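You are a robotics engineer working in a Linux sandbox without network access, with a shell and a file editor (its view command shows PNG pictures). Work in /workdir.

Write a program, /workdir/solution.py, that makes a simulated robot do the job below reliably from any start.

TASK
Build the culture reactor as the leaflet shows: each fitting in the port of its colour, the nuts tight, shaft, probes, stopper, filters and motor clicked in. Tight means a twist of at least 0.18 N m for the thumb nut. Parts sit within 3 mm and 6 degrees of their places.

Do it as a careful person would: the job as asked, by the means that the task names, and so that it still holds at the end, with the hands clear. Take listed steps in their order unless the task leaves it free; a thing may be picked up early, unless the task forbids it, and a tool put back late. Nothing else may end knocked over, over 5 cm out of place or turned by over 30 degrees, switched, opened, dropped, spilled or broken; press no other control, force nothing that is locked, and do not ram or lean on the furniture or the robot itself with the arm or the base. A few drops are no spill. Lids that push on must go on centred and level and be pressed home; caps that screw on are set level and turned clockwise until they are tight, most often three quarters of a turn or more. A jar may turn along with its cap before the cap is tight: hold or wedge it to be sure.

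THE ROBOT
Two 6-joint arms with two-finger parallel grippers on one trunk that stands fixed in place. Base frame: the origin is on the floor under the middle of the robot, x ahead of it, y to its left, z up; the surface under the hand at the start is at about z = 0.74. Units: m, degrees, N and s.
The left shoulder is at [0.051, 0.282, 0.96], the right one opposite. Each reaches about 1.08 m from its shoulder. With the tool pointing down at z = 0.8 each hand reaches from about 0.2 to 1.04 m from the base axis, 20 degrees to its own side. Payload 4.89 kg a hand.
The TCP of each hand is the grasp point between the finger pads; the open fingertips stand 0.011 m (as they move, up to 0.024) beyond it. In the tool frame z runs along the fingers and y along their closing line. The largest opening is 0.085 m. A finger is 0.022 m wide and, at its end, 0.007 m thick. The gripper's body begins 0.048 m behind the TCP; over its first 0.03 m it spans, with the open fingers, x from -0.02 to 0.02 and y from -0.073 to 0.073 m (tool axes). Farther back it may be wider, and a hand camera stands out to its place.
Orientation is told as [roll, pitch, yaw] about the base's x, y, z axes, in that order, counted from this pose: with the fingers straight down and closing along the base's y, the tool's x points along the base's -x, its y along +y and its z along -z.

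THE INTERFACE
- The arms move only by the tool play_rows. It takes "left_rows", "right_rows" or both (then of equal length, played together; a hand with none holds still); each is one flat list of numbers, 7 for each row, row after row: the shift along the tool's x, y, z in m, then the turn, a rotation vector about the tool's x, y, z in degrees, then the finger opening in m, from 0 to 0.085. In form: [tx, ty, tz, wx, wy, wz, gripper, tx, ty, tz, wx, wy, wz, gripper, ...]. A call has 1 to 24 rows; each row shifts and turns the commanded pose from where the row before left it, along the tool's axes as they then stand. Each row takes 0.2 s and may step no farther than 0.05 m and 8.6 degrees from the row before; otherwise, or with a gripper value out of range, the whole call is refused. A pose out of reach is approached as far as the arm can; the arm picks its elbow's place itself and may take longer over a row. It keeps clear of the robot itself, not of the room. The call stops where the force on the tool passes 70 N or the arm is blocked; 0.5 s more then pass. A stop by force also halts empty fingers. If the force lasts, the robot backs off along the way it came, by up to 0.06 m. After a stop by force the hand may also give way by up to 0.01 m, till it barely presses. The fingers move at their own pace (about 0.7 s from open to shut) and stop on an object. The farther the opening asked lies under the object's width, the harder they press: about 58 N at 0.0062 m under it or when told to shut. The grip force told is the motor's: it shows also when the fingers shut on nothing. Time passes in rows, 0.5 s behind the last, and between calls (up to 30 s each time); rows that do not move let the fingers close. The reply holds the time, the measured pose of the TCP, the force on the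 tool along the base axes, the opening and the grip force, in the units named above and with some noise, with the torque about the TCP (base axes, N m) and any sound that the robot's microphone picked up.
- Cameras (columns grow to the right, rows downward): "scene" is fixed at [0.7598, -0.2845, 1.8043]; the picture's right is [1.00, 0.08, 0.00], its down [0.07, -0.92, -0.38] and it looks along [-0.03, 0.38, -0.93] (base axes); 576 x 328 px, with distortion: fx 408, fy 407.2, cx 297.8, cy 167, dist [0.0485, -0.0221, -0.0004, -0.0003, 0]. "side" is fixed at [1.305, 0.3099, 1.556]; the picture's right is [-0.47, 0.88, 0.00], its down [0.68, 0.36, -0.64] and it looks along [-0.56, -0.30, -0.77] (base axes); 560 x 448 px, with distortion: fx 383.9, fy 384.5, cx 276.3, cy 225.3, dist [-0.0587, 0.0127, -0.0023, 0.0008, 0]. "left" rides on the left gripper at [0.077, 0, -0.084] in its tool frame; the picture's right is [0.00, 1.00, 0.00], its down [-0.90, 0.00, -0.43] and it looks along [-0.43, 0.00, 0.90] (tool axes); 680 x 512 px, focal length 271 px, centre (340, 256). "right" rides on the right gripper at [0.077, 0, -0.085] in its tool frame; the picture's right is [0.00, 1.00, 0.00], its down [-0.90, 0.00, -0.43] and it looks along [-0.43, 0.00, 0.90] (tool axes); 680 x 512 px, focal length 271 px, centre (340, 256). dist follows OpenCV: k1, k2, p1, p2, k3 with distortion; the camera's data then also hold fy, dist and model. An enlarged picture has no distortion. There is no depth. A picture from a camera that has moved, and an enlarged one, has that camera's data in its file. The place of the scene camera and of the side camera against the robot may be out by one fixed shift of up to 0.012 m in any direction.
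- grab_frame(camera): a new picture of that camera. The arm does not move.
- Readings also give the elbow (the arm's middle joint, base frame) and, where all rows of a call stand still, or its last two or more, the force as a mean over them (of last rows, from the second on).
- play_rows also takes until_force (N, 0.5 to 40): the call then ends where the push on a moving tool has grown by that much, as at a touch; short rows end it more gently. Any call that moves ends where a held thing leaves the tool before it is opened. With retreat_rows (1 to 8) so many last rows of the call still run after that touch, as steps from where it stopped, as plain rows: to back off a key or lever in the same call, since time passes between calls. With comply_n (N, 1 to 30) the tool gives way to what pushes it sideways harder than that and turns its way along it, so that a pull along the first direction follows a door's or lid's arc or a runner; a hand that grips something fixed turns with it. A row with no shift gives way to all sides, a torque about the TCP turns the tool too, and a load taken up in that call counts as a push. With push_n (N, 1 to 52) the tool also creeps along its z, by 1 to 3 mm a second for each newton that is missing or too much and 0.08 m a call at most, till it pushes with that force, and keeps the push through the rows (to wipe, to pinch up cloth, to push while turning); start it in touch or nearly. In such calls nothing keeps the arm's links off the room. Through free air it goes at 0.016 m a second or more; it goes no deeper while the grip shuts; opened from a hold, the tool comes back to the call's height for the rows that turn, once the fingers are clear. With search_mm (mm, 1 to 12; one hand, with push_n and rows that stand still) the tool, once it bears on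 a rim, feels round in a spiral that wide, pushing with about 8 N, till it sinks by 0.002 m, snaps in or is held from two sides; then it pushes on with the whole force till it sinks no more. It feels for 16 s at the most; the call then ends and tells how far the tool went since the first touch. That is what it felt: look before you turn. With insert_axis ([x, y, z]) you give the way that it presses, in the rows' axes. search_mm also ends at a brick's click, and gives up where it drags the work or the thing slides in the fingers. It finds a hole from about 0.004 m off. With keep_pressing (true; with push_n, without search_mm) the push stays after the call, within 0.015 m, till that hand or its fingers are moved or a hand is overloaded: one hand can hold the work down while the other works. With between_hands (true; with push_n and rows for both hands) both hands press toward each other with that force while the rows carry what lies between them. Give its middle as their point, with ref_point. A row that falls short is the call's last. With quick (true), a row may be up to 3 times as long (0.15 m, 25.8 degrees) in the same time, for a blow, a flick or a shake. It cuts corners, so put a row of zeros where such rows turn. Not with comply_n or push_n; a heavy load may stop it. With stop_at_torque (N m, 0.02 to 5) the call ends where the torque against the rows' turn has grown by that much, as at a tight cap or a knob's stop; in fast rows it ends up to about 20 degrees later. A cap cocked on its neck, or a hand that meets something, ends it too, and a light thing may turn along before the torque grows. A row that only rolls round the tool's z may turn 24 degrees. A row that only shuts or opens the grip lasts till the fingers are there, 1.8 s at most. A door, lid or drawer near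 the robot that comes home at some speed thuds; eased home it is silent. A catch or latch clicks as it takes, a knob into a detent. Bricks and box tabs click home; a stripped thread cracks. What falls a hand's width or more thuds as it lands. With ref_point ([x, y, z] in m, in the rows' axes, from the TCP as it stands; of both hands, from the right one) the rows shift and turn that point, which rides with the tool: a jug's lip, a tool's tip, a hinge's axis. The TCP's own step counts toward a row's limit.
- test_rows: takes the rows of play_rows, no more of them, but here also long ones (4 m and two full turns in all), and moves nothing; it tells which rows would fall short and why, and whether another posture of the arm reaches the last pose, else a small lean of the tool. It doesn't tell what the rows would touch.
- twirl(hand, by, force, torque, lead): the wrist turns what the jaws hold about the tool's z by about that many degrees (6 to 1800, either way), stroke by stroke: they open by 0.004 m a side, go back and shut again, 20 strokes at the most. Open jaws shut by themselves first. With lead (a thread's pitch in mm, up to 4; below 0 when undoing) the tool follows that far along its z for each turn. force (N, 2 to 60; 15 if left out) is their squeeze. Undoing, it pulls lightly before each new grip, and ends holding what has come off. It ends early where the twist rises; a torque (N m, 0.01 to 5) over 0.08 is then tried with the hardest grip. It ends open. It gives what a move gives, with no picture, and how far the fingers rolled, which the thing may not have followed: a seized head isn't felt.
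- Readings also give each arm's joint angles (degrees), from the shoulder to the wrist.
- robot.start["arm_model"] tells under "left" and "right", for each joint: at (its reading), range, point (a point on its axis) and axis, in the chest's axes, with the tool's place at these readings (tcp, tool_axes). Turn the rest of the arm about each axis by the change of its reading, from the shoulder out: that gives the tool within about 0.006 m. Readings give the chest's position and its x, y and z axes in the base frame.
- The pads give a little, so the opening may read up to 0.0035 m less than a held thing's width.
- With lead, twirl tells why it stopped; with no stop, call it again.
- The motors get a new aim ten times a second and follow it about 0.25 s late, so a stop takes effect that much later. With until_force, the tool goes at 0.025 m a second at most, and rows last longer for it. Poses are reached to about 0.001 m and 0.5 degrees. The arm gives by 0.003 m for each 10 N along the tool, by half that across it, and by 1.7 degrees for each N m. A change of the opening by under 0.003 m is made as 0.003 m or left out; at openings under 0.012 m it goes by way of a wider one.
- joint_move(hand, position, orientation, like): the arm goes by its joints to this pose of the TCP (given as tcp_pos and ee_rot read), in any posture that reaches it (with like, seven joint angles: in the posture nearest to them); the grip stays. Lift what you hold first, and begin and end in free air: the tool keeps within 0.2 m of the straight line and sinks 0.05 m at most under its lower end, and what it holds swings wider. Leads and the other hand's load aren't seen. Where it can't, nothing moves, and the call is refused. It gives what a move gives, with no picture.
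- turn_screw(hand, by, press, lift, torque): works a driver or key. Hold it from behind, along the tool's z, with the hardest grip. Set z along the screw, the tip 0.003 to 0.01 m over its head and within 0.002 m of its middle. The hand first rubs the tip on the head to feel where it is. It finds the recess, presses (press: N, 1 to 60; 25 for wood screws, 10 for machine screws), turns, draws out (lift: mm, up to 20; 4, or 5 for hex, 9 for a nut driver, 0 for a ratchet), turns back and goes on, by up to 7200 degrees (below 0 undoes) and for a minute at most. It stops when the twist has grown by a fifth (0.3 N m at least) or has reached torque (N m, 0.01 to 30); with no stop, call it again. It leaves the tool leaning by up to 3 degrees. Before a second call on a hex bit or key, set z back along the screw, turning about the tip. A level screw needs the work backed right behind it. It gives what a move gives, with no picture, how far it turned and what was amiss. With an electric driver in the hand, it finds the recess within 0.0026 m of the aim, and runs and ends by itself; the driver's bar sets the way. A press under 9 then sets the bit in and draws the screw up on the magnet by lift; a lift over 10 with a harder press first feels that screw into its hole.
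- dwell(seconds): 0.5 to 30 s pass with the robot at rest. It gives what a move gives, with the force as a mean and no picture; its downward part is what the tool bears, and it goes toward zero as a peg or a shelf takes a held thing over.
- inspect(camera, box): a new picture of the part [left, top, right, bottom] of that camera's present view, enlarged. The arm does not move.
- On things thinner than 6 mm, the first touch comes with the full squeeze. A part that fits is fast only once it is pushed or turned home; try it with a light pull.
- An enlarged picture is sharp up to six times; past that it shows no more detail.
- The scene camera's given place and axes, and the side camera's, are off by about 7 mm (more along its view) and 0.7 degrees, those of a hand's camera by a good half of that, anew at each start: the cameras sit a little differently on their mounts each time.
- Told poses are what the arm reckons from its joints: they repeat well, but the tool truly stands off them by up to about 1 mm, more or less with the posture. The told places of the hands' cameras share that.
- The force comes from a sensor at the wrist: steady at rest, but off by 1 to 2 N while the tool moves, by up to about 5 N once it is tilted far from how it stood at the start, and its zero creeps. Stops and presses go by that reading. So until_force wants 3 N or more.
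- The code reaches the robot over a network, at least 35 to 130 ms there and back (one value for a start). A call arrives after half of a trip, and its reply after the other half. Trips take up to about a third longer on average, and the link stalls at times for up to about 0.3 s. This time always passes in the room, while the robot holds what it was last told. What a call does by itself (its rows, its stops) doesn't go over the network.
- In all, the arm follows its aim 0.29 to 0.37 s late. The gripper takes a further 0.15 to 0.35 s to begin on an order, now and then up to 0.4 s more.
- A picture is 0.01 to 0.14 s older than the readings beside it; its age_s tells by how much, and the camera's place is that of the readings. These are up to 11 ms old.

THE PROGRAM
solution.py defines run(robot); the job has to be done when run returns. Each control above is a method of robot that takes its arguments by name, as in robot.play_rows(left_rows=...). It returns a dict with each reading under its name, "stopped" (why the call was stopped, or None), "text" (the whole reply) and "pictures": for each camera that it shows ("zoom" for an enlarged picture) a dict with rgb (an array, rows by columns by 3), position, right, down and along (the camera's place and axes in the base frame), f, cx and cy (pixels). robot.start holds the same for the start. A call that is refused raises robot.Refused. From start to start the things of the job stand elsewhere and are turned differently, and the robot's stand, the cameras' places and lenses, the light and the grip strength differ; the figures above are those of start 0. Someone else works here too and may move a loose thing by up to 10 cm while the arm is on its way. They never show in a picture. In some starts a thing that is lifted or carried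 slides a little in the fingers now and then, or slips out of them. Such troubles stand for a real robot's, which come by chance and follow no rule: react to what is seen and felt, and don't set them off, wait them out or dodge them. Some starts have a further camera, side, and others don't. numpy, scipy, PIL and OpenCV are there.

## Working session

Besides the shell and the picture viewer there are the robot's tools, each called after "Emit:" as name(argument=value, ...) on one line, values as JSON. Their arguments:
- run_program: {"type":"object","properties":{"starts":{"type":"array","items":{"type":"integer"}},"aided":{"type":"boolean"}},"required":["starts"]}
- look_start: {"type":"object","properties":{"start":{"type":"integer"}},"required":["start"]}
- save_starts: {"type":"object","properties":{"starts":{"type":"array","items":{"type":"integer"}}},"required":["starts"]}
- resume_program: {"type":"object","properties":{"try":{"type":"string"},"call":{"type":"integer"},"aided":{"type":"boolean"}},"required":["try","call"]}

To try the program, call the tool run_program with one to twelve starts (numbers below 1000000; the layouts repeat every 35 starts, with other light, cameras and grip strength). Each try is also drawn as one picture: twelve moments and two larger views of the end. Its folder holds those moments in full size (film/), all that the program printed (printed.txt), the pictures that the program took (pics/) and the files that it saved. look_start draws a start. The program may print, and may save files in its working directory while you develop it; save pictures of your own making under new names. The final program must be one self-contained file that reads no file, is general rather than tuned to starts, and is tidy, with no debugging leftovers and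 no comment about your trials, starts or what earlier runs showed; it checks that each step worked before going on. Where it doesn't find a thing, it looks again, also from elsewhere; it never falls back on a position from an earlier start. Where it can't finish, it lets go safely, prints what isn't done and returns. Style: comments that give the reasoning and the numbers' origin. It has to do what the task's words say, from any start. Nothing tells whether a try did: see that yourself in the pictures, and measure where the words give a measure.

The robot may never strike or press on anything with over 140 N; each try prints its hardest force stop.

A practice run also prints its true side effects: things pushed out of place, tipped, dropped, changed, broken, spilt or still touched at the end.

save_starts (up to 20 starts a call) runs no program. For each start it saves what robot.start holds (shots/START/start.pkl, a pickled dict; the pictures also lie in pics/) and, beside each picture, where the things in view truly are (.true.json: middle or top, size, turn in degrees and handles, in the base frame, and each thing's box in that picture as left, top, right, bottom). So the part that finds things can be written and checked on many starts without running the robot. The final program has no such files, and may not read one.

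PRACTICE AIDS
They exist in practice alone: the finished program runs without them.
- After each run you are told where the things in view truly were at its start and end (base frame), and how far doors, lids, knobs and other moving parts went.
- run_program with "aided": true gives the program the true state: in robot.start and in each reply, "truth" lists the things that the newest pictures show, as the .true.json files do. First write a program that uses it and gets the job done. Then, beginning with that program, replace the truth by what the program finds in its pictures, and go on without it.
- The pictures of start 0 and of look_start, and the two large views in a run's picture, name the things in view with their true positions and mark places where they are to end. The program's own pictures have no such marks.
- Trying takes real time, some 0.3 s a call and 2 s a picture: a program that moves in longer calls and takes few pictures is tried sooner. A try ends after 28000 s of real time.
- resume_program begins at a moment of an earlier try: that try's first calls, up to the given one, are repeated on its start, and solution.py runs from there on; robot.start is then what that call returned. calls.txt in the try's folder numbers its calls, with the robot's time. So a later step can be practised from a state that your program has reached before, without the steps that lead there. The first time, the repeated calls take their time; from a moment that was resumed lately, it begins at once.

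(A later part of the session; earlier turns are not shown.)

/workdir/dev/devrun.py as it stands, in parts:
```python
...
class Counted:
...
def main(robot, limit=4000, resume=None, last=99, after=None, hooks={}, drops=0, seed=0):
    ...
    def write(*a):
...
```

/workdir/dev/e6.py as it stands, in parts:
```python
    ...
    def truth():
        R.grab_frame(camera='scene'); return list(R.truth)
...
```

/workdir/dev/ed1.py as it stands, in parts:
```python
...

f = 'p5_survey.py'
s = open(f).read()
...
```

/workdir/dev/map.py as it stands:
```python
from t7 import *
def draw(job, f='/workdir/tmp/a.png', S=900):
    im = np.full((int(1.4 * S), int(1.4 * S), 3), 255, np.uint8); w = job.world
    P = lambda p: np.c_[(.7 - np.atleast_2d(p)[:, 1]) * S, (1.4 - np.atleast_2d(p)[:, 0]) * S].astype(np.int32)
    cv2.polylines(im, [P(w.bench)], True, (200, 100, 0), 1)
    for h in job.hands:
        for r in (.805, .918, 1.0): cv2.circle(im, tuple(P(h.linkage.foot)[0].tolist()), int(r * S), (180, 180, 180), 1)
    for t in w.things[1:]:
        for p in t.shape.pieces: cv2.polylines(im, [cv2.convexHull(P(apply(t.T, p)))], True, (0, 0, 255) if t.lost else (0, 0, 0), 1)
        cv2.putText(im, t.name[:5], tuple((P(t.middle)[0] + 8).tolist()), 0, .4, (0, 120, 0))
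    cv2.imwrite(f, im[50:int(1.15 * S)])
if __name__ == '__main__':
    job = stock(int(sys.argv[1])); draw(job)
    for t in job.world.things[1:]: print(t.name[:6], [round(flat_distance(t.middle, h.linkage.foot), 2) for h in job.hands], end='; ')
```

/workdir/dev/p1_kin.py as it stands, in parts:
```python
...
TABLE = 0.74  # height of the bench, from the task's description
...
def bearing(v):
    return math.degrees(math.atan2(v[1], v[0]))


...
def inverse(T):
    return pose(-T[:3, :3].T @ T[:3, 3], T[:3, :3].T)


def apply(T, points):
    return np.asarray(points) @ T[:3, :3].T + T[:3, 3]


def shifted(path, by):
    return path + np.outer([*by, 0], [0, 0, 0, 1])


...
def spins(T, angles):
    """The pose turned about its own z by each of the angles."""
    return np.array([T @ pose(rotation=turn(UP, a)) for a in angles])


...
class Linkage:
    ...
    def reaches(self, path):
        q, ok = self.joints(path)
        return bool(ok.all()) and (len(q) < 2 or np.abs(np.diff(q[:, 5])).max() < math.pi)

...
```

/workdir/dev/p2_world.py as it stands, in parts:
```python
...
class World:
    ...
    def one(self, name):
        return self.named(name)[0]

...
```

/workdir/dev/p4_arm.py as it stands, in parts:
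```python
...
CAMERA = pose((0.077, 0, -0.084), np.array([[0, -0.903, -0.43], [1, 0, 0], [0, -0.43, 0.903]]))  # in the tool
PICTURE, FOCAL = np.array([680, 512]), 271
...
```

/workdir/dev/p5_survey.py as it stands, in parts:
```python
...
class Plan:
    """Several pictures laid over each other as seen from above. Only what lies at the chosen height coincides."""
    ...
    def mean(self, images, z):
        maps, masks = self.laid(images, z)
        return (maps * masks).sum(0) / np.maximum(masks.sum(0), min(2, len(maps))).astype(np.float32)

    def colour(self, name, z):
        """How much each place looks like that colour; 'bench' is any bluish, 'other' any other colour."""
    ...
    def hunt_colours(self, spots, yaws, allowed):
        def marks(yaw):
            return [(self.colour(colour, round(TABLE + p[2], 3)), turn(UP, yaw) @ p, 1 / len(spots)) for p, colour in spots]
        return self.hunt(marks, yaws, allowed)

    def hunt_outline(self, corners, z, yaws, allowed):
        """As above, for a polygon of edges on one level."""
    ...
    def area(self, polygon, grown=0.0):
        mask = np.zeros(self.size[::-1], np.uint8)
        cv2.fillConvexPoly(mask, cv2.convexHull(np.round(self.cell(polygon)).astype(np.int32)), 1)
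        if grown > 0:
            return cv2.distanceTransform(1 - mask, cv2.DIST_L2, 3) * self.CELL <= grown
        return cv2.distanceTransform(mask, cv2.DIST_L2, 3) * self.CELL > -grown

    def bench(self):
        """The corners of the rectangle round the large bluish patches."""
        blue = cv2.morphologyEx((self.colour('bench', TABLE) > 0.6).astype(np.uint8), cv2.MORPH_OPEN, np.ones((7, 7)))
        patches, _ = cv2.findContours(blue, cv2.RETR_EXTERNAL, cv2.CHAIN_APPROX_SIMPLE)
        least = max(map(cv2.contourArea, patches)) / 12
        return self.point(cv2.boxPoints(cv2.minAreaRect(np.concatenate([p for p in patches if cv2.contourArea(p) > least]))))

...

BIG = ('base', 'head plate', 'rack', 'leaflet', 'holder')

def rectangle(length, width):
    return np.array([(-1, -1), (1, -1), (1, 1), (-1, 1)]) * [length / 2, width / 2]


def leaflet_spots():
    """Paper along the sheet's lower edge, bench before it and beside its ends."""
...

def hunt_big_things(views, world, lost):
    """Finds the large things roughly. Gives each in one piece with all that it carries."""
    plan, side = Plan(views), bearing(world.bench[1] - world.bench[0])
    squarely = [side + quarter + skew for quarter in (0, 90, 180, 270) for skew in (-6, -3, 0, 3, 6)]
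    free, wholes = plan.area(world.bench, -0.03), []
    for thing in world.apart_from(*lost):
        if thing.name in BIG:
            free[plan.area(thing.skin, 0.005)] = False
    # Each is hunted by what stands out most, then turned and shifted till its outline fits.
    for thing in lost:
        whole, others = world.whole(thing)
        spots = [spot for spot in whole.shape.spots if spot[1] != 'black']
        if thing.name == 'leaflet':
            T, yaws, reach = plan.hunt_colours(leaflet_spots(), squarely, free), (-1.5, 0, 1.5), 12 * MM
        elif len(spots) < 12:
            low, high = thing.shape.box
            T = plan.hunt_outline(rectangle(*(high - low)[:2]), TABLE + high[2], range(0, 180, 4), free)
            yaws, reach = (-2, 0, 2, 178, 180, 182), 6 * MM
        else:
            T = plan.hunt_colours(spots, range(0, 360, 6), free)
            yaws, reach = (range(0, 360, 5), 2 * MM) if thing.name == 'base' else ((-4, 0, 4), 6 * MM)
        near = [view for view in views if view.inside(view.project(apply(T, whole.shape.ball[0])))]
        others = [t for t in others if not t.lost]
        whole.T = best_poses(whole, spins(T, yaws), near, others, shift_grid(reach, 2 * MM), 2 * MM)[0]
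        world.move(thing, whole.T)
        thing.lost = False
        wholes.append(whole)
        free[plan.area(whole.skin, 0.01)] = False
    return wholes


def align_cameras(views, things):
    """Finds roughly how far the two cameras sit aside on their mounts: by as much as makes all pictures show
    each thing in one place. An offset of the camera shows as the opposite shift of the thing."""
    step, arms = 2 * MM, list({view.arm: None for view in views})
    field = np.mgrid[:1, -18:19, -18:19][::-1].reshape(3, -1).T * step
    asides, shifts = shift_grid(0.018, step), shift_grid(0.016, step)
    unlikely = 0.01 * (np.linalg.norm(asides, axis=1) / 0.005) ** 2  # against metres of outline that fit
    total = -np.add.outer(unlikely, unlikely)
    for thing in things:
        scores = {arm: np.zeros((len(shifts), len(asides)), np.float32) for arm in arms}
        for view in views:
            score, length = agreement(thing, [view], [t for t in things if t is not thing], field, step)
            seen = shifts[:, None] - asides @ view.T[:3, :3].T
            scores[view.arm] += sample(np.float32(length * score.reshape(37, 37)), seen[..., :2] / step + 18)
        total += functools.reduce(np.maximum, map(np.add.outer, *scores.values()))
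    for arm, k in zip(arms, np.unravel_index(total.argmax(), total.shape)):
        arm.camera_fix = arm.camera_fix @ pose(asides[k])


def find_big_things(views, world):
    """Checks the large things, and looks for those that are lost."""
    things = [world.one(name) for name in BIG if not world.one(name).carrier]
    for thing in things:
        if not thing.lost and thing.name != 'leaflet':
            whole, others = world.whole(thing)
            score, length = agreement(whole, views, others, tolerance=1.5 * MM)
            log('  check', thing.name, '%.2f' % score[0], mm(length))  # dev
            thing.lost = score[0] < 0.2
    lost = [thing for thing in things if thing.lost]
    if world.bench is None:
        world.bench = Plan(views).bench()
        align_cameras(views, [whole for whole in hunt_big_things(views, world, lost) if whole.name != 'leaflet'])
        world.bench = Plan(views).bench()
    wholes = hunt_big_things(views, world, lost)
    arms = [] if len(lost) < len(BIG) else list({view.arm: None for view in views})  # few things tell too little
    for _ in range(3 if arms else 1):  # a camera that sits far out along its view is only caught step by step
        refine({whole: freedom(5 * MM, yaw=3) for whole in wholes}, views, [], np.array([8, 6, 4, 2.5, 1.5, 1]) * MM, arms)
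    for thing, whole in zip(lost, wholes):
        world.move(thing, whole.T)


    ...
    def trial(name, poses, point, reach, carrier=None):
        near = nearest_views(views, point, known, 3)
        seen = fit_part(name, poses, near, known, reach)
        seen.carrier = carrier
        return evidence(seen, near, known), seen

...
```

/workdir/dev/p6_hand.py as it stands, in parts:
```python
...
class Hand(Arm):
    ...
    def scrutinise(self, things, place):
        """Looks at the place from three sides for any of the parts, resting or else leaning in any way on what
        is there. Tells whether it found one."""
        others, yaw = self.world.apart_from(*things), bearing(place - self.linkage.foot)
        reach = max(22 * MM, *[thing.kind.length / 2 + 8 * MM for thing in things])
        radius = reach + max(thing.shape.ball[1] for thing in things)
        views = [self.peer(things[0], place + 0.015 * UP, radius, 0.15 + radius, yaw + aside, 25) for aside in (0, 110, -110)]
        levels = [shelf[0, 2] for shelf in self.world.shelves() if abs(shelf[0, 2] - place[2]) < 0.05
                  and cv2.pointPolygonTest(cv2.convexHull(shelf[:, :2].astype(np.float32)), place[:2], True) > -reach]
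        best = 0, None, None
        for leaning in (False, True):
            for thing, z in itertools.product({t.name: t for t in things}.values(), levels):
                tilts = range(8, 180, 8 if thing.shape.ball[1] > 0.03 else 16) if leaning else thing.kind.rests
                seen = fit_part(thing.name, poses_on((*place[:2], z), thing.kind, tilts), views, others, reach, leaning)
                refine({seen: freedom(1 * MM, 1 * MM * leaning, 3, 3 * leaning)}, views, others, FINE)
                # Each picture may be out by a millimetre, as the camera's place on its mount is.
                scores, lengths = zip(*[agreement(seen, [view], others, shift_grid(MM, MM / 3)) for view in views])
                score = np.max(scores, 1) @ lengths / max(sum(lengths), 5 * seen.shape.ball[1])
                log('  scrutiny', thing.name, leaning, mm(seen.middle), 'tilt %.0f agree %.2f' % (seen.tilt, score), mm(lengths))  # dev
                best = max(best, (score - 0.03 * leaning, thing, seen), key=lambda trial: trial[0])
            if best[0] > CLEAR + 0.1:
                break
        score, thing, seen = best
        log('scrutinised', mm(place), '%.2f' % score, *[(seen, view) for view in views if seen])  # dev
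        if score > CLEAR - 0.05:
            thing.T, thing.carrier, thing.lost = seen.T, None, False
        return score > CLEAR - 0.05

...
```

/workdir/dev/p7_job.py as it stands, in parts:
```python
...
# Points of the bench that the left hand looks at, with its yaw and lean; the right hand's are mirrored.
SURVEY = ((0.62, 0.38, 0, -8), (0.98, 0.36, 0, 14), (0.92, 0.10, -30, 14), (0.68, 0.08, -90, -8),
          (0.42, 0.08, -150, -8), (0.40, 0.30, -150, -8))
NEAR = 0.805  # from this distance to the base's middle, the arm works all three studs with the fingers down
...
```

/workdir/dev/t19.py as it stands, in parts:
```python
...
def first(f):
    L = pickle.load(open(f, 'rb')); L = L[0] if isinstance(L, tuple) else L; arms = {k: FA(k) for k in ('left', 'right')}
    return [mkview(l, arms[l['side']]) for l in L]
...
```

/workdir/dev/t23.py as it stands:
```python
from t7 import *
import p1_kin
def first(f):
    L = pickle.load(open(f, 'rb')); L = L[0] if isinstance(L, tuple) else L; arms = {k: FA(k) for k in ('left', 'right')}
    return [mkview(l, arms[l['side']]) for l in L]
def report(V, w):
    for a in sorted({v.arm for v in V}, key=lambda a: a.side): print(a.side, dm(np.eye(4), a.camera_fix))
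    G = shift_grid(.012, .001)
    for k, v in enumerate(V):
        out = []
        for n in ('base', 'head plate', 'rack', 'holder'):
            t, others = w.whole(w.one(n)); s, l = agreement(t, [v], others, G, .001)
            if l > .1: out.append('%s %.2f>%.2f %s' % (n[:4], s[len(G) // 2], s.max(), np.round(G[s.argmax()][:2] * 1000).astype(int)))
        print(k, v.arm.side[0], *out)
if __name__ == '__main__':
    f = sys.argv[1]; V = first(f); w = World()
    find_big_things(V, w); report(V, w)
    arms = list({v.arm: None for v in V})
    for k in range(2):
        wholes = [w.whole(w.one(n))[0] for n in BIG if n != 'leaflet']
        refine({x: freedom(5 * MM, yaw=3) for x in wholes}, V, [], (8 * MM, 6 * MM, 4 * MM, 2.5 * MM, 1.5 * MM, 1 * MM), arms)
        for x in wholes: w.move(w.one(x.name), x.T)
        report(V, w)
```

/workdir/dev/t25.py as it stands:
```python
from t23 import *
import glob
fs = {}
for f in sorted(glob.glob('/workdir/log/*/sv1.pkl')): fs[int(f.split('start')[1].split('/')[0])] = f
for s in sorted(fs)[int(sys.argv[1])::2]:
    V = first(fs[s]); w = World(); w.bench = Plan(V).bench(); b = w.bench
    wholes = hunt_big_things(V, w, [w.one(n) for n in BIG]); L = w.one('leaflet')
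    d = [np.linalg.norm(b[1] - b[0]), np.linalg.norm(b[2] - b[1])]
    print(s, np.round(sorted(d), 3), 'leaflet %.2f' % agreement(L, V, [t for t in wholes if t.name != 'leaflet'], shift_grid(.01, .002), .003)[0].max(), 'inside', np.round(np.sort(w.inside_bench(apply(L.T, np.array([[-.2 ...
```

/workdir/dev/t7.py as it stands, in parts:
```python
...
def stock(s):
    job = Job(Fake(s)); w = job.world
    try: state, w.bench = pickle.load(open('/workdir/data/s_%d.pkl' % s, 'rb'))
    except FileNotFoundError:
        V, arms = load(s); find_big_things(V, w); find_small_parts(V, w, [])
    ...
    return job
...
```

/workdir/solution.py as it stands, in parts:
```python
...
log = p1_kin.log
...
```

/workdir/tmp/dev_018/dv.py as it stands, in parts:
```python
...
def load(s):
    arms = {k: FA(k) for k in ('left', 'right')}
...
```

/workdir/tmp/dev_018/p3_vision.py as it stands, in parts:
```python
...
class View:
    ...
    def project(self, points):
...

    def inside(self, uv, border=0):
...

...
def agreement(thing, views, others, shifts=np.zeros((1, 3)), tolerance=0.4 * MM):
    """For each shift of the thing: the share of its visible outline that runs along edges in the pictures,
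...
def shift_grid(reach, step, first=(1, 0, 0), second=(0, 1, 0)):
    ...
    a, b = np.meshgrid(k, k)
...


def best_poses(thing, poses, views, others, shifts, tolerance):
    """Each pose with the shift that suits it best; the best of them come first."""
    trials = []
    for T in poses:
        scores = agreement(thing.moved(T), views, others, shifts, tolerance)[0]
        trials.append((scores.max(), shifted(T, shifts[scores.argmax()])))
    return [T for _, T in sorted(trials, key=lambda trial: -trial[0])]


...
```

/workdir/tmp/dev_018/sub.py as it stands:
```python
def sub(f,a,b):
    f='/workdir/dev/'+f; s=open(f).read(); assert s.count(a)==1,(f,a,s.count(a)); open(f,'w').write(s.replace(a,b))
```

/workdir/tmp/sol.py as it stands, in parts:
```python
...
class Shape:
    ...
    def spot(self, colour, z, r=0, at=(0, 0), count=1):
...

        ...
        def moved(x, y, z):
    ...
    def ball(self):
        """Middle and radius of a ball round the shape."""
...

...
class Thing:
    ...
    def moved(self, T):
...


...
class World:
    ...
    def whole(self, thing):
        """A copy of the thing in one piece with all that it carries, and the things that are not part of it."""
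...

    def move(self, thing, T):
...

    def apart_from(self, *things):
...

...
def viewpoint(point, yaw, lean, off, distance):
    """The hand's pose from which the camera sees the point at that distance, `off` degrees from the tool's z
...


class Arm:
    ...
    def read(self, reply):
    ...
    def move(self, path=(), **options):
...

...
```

View /workdir/tmp/b.png

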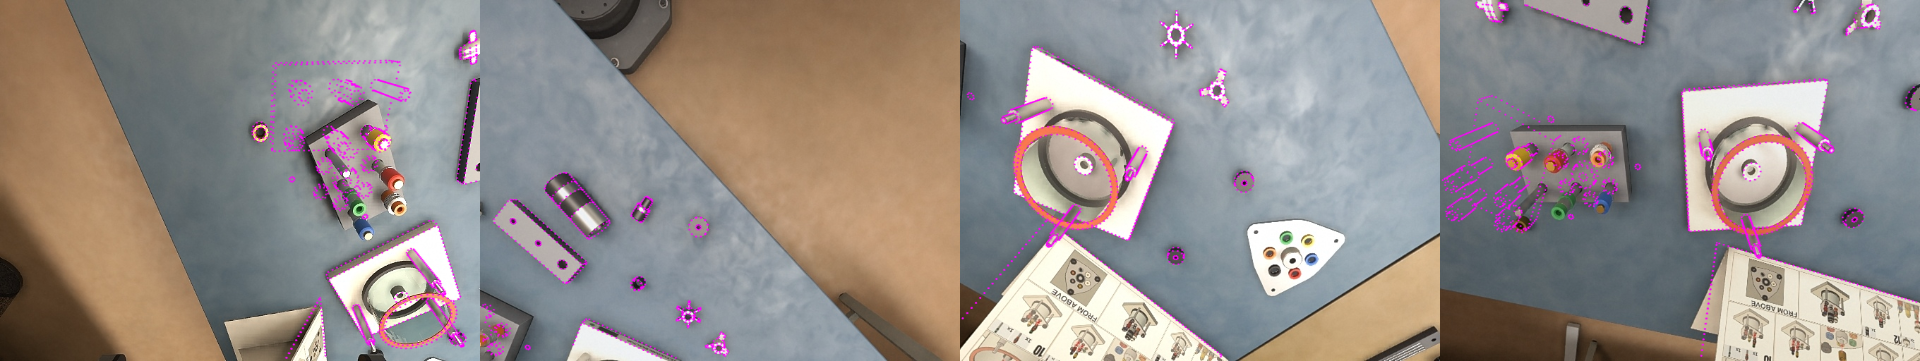

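```bash
cd /workdir/dev; cat > t29.py <<'E'
from map import *
import p7_job
def cover(S, aside=(0, 0, 0)):
    job = stock(33); V = []
    for hand in job.hands:
        for x, y, yaw, lean in S:
            T = viewpoint(np.array(aside) + (x, y * hand.sign, TABLE), yaw * hand.sign, lean, 8, 0.48 / math.cos(math.radians(lean + 8)))
            if hand.linkage.reaches(T): V.append(T @ CAMERA)
            else: print('no reach', x, y)
    g = np.mgrid[1.4:0:-.002, .8:-.8:-.002].transpose(1, 2, 0); P = np.dstack([g, np.full(g.shape[:2], TABLE)]); n = 0
    for T in V:
        q = apply(inverse(T), P); u = q[..., :2] / q[..., 2:] * FOCAL + PICTURE / 2
        n = n + ((u > [150, 10]) & (u < [530, 291])).all(-1) * (q[..., 2] > 0)
    im = np.array([(0, 0, 0), (60, 60, 200), (0, 200, 220), (120, 220, 120), (200, 255, 200)], np.uint8)[np.minimum(n, 4)]
    X = lambda p: np.c_[(.8 - np.atleast_2d(p)[:, 1]) * 500, (1.4 - np.atleast_2d(p)[:, 0]) * 500].astype(np.int32)
    for s in range(35):
        for t in truth(s): cv2.circle(im, tuple(X(t['centre'])[0].tolist()), 1, (0, 0, 0), -1)
        try: cv2.polylines(im, [X(pickle.load(open('/workdir/data/s_%d.pkl' % s, 'rb'))[1])], True, (255, 100, 0), 1)
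        except FileNotFoundError: pass
    return im
if __name__ == '__main__':
    S2 = ((0.62, 0.42, 0, -8), (0.88, 0.52, 25, 8), (1.0, 0.33, 0, 14), (0.92, 0.10, -30, 14), (0.68, 0.08, -90, -8), (0.42, 0.08, -150, -8), (0.40, 0.30, -150, -8))
    cv2.imwrite('/workdir/tmp/a.png', np.hstack([cover(p7_job.SURVEY), cover(S2)]))
E
./py t29.py
```

```text
Traceback (most recent call last):
  File "/workdir/dev/t7.py", line 10, in stock
    try: state, w.bench = pickle.load(open('/workdir/data/s_%d.pkl' % s, 'rb'))
                                      ~~~~^^^^^^^^^^^^^^^^^^^^^^^^^^^^^^^^^^^^
FileNotFoundError: [Errno 2] No such file or directory: '/workdir/data/s_33.pkl'

During handling of the above exception, another exception occurred:

Traceback (most recent call last):
  File "/workdir/dev/t29.py", line 23, in <module>
    cv2.imwrite('/workdir/tmp/a.png', np.hstack([cover(p7_job.SURVEY), cover(S2)]))
                                                 ~~~~~^^^^^^^^^^^^^^^
  File "/workdir/dev/t29.py", line 4, in cover
    job = stock(33); V = []
  File "/workdir/dev/t7.py", line 12, in stock
    V, arms = load(s); find_big_things(V, w); find_small_parts(V, w, [])
              ~~~~^^^
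  File "/workdir/dev/dv.py", line 13, in load
    return [mkview(l, arms[l['side']]) for l in pickle.load(open('/workdir/data/sv_%d.pkl' % s, 'rb'))], arms
                                                            ~~~~^^^^^^^^^^^^^^^^^^^^^^^^^^^^^^^^^^^^^
FileNotFoundError: [Errno 2] No such file or directory: '/workdir/data/sv_33.pkl'
```

```bash
cd /workdir/dev; sed -i 's/job = stock(33); V/job = stock(32); V/' t29.py; ./py t29.py
```

```text
(no output)
```

View /workdir/tmp/a.png

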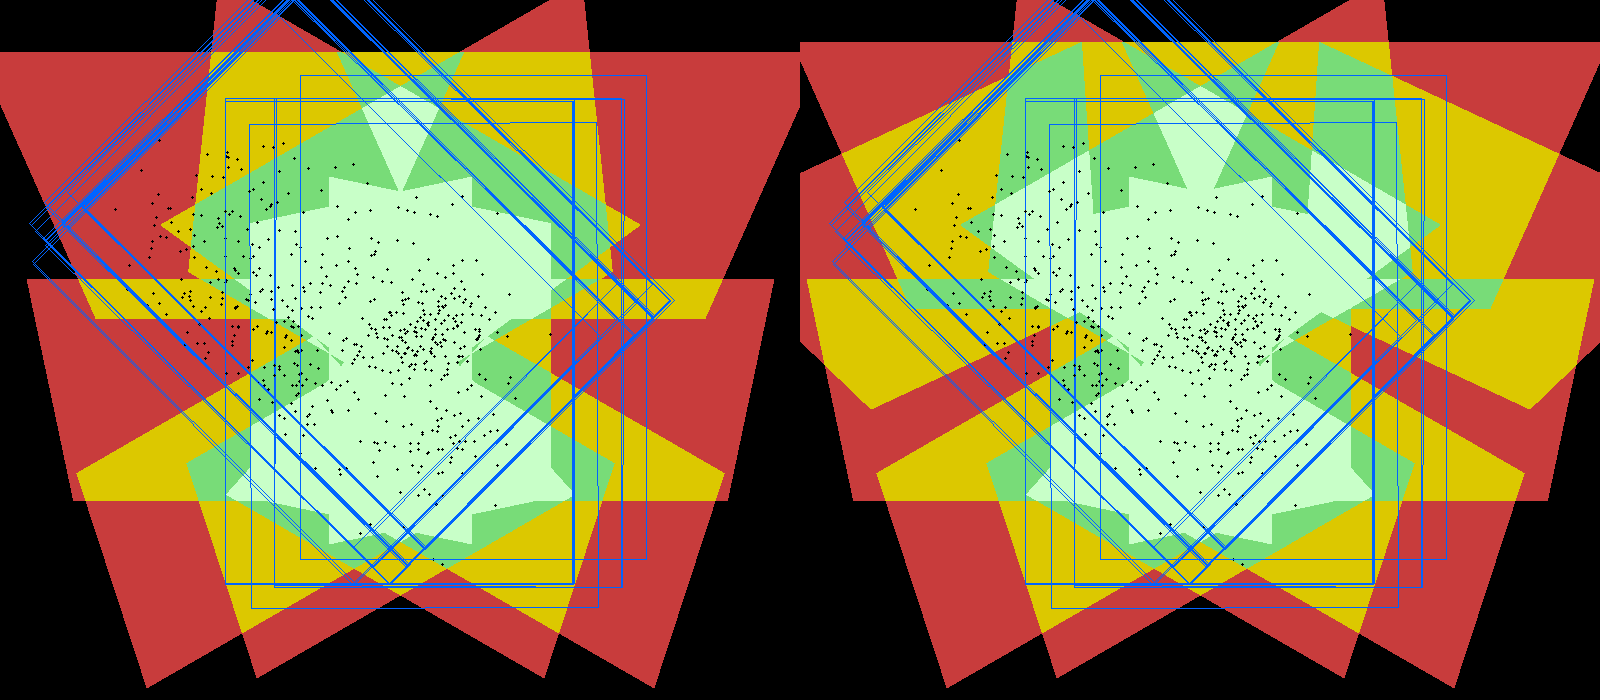

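```bash
cd /workdir/dev; cat > t30.py <<'E'
from map import *
import p7_job
job = stock(32); P = np.array([t['centre'] for s in range(35) for t in truth(s)]); P[:, 2] = TABLE
P = np.concatenate([P + d for d in shift_grid(.08, .04)])
def cams(S):
    for hand in job.hands:
        for x, y, yaw, lean in S:
            T = viewpoint(np.array((x, y * hand.sign, TABLE)), yaw * hand.sign, lean, 8, 0.48 / math.cos(math.radians(lean + 8)))
            if hand.linkage.reaches(T): yield T @ CAMERA
def count(S):
    n = 0
    for T in cams(S):
        q = apply(inverse(T), P); u = q[..., :2] / q[..., 2:] * FOCAL + PICTURE / 2; n = n + ((u > [155, 15]) & (u < [525, 286])).all(-1)
    return n
n0 = count(p7_job.SURVEY); print((n0 < 2).mean(), (n0 < 1).mean())
R = sorted((round(((n0 + count([v])) < 2).mean(), 4), v) for v in itertools.product((.78, .82, .86, .9), (.4, .45, .5), (0, 30, 60, 75, 90), (-8, 0, 8)))
print(R[:6])
E
./py t30.py; cat > ed.py <<'E'
from sub import sub
s = open('p5_survey.py').read(); i, j = s.index('def hunt_big_things('), s.index('def align_cameras(')
s = s[:i] + '''def hunt_big_things(views, world, lost):
    """Finds the large things roughly. Gives each in one piece with all that it carries."""
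    plan, side = Plan(views), bearing(world.bench[1] - world.bench[0])
    squarely = [side + quarter + skew for quarter in (0, 90, 180, 270) for skew in (-6, -3, 0, 3, 6)]
    free, wholes = plan.area(world.bench, -0.03), []
    for thing in world.apart_from(*lost):
        if thing.name in BIG:
            free[plan.area(thing.skin, 0.005)] = False

    def hunt(whole, others, allowed):
        """Hunts it by what stands out most, then turns and shifts it till its outline fits. Tells how well."""
        spots = [spot for spot in whole.shape.spots if spot[1] != 'black']
        if whole.name == 'leaflet':
            T, yaws, reach = plan.hunt_colours(leaflet_spots(), squarely, allowed), (-1.5, 0, 1.5), 12 * MM
        elif len(spots) < 12:
            low, high = whole.shape.box
            T = plan.hunt_outline(rectangle(*(high - low)[:2]), TABLE + high[2], range(0, 180, 4), allowed)
            yaws, reach = (-2, 0, 2, 178, 180, 182), 6 * MM
        else:
            T = plan.hunt_colours(spots, range(0, 360, 6), allowed)
            yaws, reach = (range(0, 360, 5), 2 * MM) if whole.name == 'base' else ((-4, 0, 4), 6 * MM)
        near = [view for view in views if view.inside(view.project(apply(T, whole.shape.ball[0])))]
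        whole.T = best_poses(whole, spins(T, yaws), near, others, shift_grid(reach, 2 * MM), 2 * MM)[0]
        return loose_agreement(whole, near, others, 8 * MM, 2 * MM)
    for thing in lost:
        (whole, others), allowed, trials = world.whole(thing), free.copy(), []
        for _ in range(4):  # what looks most like it may be something else
            trials.append((hunt(whole, [t for t in others if not t.lost], allowed), whole.T))
            allowed[plan.area(shifted(whole.T, (0, 0, 0))[None, :3, 3], 0.04)] = False
            if trials[-1][0] > 0.5:
                break
        score, whole.T = max(trials, key=lambda trial: trial[0])
        log('  hunt', thing.name, *['%.2f' % trial[0] for trial in trials])  # dev
        thing.lost = score < 0.35
        if not thing.lost:
            world.move(thing, whole.T)
            wholes.append(whole)
            free[plan.area(whole.skin, 0.01)] = False
    return wholes


'''.replace("shifted(whole.T, (0, 0, 0))[None, :3, 3]", "whole.T[None, :3, 3]") + s[j:]
open('p5_survey.py', 'w').write(s)
sub('p5_survey.py', """    for thing, whole in zip(lost, wholes):
        world.move(thing, whole.T)
""", """    for whole in wholes:
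        world.move(world.one(whole.name), whole.T)
""")
sub('p3_vision.py', "def best_poses(", '''def loose_agreement(thing, views, others, reach, tolerance=0.4 * MM):
    """The agreement if each picture may be out by up to `reach` on its own, as a camera's place on its mount is.
    A thing that is mostly hidden gets less."""
    shifts = shift_grid(reach, max(reach / 4, 0.8 * tolerance))
    trials = [agreement(thing, [view], others, shifts, tolerance) for view in views]
    seen = sum(length for _, length in trials)
    return sum(scores.max() * length for scores, length in trials) / max(seen, min(5 * thing.shape.ball[1], 0.2))


def best_poses(''')
sub('p6_hand.py', """                # Each picture may be out by a millimetre, as the camera's place on its mount is.
                scores, lengths = zip(*[agreement(seen, [view], others, shift_grid(MM, MM / 3)) for view in views])
                score = np.max(scores, 1) @ lengths / max(sum(lengths), 5 * seen.shape.ball[1])
                log('  scrutiny', thing.name, leaning, mm(seen.middle), 'tilt %.0f agree %.2f' % (seen.tilt, score), mm(lengths))  # dev
""", """                score = loose_agreement(seen, views, others, 1 * MM)
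                log('  scrutiny', thing.name, leaning, mm(seen.middle), 'tilt %.0f agree %.2f' % (seen.tilt, score))  # dev
""")
sub('t25.py', "    V = first(fs[s]); w", "    out = []; p1_kin.LOG[:] = [lambda *a: out.append(a[1][:4] + ' ' + '/'.join(a[2:]))]\n    V = first(fs[s]); w")
sub('t25.py', "    print(s, np.round", "    print(s, *out, flush=True); continue\n    print(s, np.round")
E
./py ed.py; (./py t25.py 0 > /workdir/tmp/o1.txt 2>&1 &  ./py t25.py 1 > /workdir/tmp/o2.txt 2>&1; wait); cat /workdir/tmp/o1.txt /workdir/tmp/o2.txt | sort -n
```

```text
0.09387755102040816 0.00017006802721088434
[(np.float64(0.0014), (0.86, 0.45, 75, 0)), (np.float64(0.0014), (0.86, 0.45, 75, 8)), (np.float64(0.0016), (0.86, 0.4, 75, 8)), (np.float64(0.0017), (0.82, 0.45, 75, 8)), (np.float64(0.0018), (0.82, 0.4, 75, 8)), (np.float64(0.0018), (0.86, 0.4, 90, 0))]
0 base 0.60 head 0.66 rack 0.48/0.08/0.11/0.08 leaf 0.66 hold 0.71
2 base 0.59 head 0.70 rack 0.53 leaf 0.88 hold 0.77
3 base 0.50 head 0.70 rack 0.54 leaf 0.90 hold 0.78
5 base 0.60 head 0.65 rack 0.55 leaf 0.00/0.44/0.00/0.10 hold 0.79
6 base 0.58 head 0.67 rack 0.60 leaf 0.84 hold 0.73
7 base 0.61 head 0.67 rack 0.49/0.10/0.06/0.07 leaf 0.80 hold 0.67
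8 base 0.52 head 0.69 rack 0.56 leaf 0.00/0.34/0.42/0.21 hold 0.77
9 base 0.52 head 0.60 rack 0.57 leaf 0.75 hold 0.69
10 base 0.56 head 0.66 rack 0.47/0.03/0.09/0.10 leaf 0.00/0.77 hold 0.61
11 base 0.52 head 0.47/0.09/0.10/0.11 rack 0.55 leaf 0.00/0.25/0.73 hold 0.65
12 base 0.47/0.06/0.04/0.03 head 0.65 rack 0.51 leaf 0.81 hold 0.72
14 base 0.59 head 0.66 rack 0.56 leaf 0.82 hold 0.79
15 base 0.54 head 0.67 rack 0.56 leaf 0.00/0.17/0.16/0.22 hold 0.76
16 base 0.59 head 0.65 rack 0.58 leaf 0.88 hold 0.74
17 base 0.52 head 0.64 rack 0.51 leaf 0.00/0.36/0.16/0.00 hold 0.72
18 base 0.53 head 0.68 rack 0.58 leaf 0.00/0.09/0.80 hold 0.77
19 base 0.53 head 0.67 rack 0.55 leaf 0.00/0.24/0.09/0.27 hold 0.76
20 base 0.55 head 0.62 rack 0.56 leaf 0.86 hold 0.78
21 base 0.59 head 0.64 rack 0.55 leaf 0.00/0.30/0.16/0.19 hold 0.73
22 base 0.55 head 0.67 rack 0.56 leaf 0.83 hold 0.74
23 base 0.49/0.02/0.01/0.03 head 0.52 rack 0.53 leaf 0.00/0.83 hold 0.70
24 base 0.50 head 0.69 rack 0.57 leaf 0.80 hold 0.77
25 base 0.59 head 0.68 rack 0.58 leaf 0.79 hold 0.75
26 base 0.50 head 0.69 rack 0.54 leaf 0.91 hold 0.76
27 base 0.55 head 0.64 rack 0.50 leaf 0.71 hold 0.76
28 base 0.57 head 0.65 rack 0.54 leaf 0.00/0.78 hold 0.78
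29 base 0.56 head 0.65 rack 0.54 leaf 0.85 hold 0.73
30 base 0.61 head 0.63 rack 0.56 leaf 0.00/0.22/0.20/0.82 hold 0.78
32 base 0.59 head 0.50/0.16/0.10/0.05 rack 0.53 leaf 0.89 hold 0.77
33 base 0.50 head 0.11/0.10/0.09/0.09 rack 0.56 leaf 0.00/0.00/0.21/0.36 hold 0.77
```

```bash
cd /workdir/dev; cat > ed.py <<'E'
from sub import sub
sub('p5_survey.py', "near = [view for view in views if view.inside(view.project(apply(T, whole.shape.ball[0])))]", "near = [view for view in views if view.inside(view.project(whole.moved(T).skin)).mean() > 0.1]")
sub('p5_survey.py', "BIG = ('base', 'head plate', 'rack', 'leaflet', 'holder')", "BIG = ('base', 'rack', 'leaflet', 'head plate', 'holder')  # in the order in which they are hunted")
sub('p7_job.py', """SURVEY = ((0.62, 0.38, 0, -8), (0.98, 0.36, 0, 14), (0.92, 0.10, -30, 14), (0.68, 0.08, -90, -8),
          (0.42, 0.08, -150, -8), (0.40, 0.30, -150, -8))""", """SURVEY = ((0.62, 0.38, 0, -8), (0.86, 0.45, 75, 0), (0.98, 0.36, 0, 14), (0.92, 0.10, -30, 14), (0.68, 0.08, -90, -8),
          (0.42, 0.08, -150, -8), (0.40, 0.30, -150, -8))""")
E
./py ed.py; (./py t25.py 0 > /workdir/tmp/o1.txt 2>&1 &  ./py t25.py 1 > /workdir/tmp/o2.txt 2>&1; wait); cat /workdir/tmp/o1.txt /workdir/tmp/o2.txt | sort -n | sed 's/base.*leaf/leaf/' | paste - - 
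```

```text
0 leaf 0.74 head 0.67 hold 0.71	2 leaf 0.78 head 0.67 hold 0.77
3 leaf 0.86 head 0.70 hold 0.78	5 leaf 0.81 head 0.65 hold 0.79
6 leaf 0.80 head 0.66 hold 0.73	7 leaf 0.83 head 0.66 hold 0.67
8 leaf 0.91 head 0.69 hold 0.77	9 leaf 0.79 head 0.60 hold 0.69
10 leaf 0.79 head 0.66 hold 0.61	11 leaf 0.84 head 0.47/0.10/0.11/0.10 hold 0.65
12 leaf 0.83 head 0.65 hold 0.70	14 leaf 0.84 head 0.67 hold 0.77
15 leaf 0.83 head 0.67 hold 0.75	16 leaf 0.88 head 0.65 hold 0.74
17 leaf 0.91 head 0.64 hold 0.73	18 leaf 0.86 head 0.67 hold 0.77
19 leaf 0.83 head 0.66 hold 0.75	20 leaf 0.86 head 0.63 hold 0.78
21 leaf 0.89 head 0.64 hold 0.72	22 leaf 0.84 head 0.67 hold 0.71
23 leaf 0.70 head 0.52 hold 0.68	24 leaf 0.81 head 0.69 hold 0.77
25 leaf 0.81 head 0.67 hold 0.74	26 leaf 0.84 head 0.69 hold 0.76
27 leaf 0.79 head 0.64 hold 0.75	28 leaf 0.86 head 0.66 hold 0.78
29 leaf 0.87 head 0.64 hold 0.73	30 leaf 0.79 head 0.63 hold 0.77
32 leaf 0.89 head 0.50/0.16/0.10/0.10 hold 0.77	33 leaf 0.91 head 0.09/0.10/0.11/0.14 hold 0.78
```

```bash
cd /workdir/dev; cat > t31.py <<'E'
from t23 import *
import glob
fs = {}
for f in sorted(glob.glob('/workdir/log/*/sv1.pkl')): fs[int(f.split('start')[1].split('/')[0])] = f
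for s in (33, 7, 8, 21, 23, 24, 0, 17, 27, 32):
    V = first(fs[s]); P = Plan(V); out = []
    for scale in (1, 1.3):
        P.colour('bench', TABLE); P.layers['bench', TABLE] = P.layers['bench', TABLE] * scale; b = P.bench(); out.append(np.round(sorted([np.linalg.norm(b[1] - b[0]), np.linalg.norm(b[2] - b[1])]), 3))
    print(s, *out)
E
./py t31.py
```

```text
33 [0.693 0.912] [0.696 0.972]
7 [0.692 0.904] [0.694 0.967]
8 [0.696 0.912] [0.7   0.965]
21 [0.7   0.914] [0.704 0.963]
23 [0.704 0.959] [0.706 0.959]
24 [0.696 0.972] [0.699 0.972]
0 [0.697 0.975] [0.698 0.977]
17 [0.706 0.969] [0.709 0.972]
27 [0.698 0.968] [0.702 1.031]
32 [0.698 0.906] [0.702 0.965]
```

```bash
cd /workdir/dev; cat > ed.py <<'E'
from sub import sub
sub('p5_survey.py', "free, wholes = plan.area(world.bench, -0.03), []", "free, wholes = plan.area(world.bench), []")
E
./py ed.py; ./py t19.py /workdir/log/024_start33/sv1.pkl; ./py t7.py 33 | cut -c1-400; cd /workdir; cat > solution.py <<'E'
import sys; sys.path.insert(0, '/workdir/dev'); import devrun
def run(robot): devrun.main(robot, 8000, drops=0.3)
E
```

```text
33 cpu 84 worst 2 [-0.6, 2.1, -0.9] [-0.9, 1.9, 3.9] left 0
33 left cpu 34 rows 2073 draw [-70.0, 20.0, 0.0] ['steel impeller', 'spacer sleeve'] | MOVE steel l 0 | MOVE space l 0 | head  30 | MOVE thumb l 22 | MOVE drive l 12 | blank 60 | filte 45 | filte 60 | MOVE motor l 60
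```

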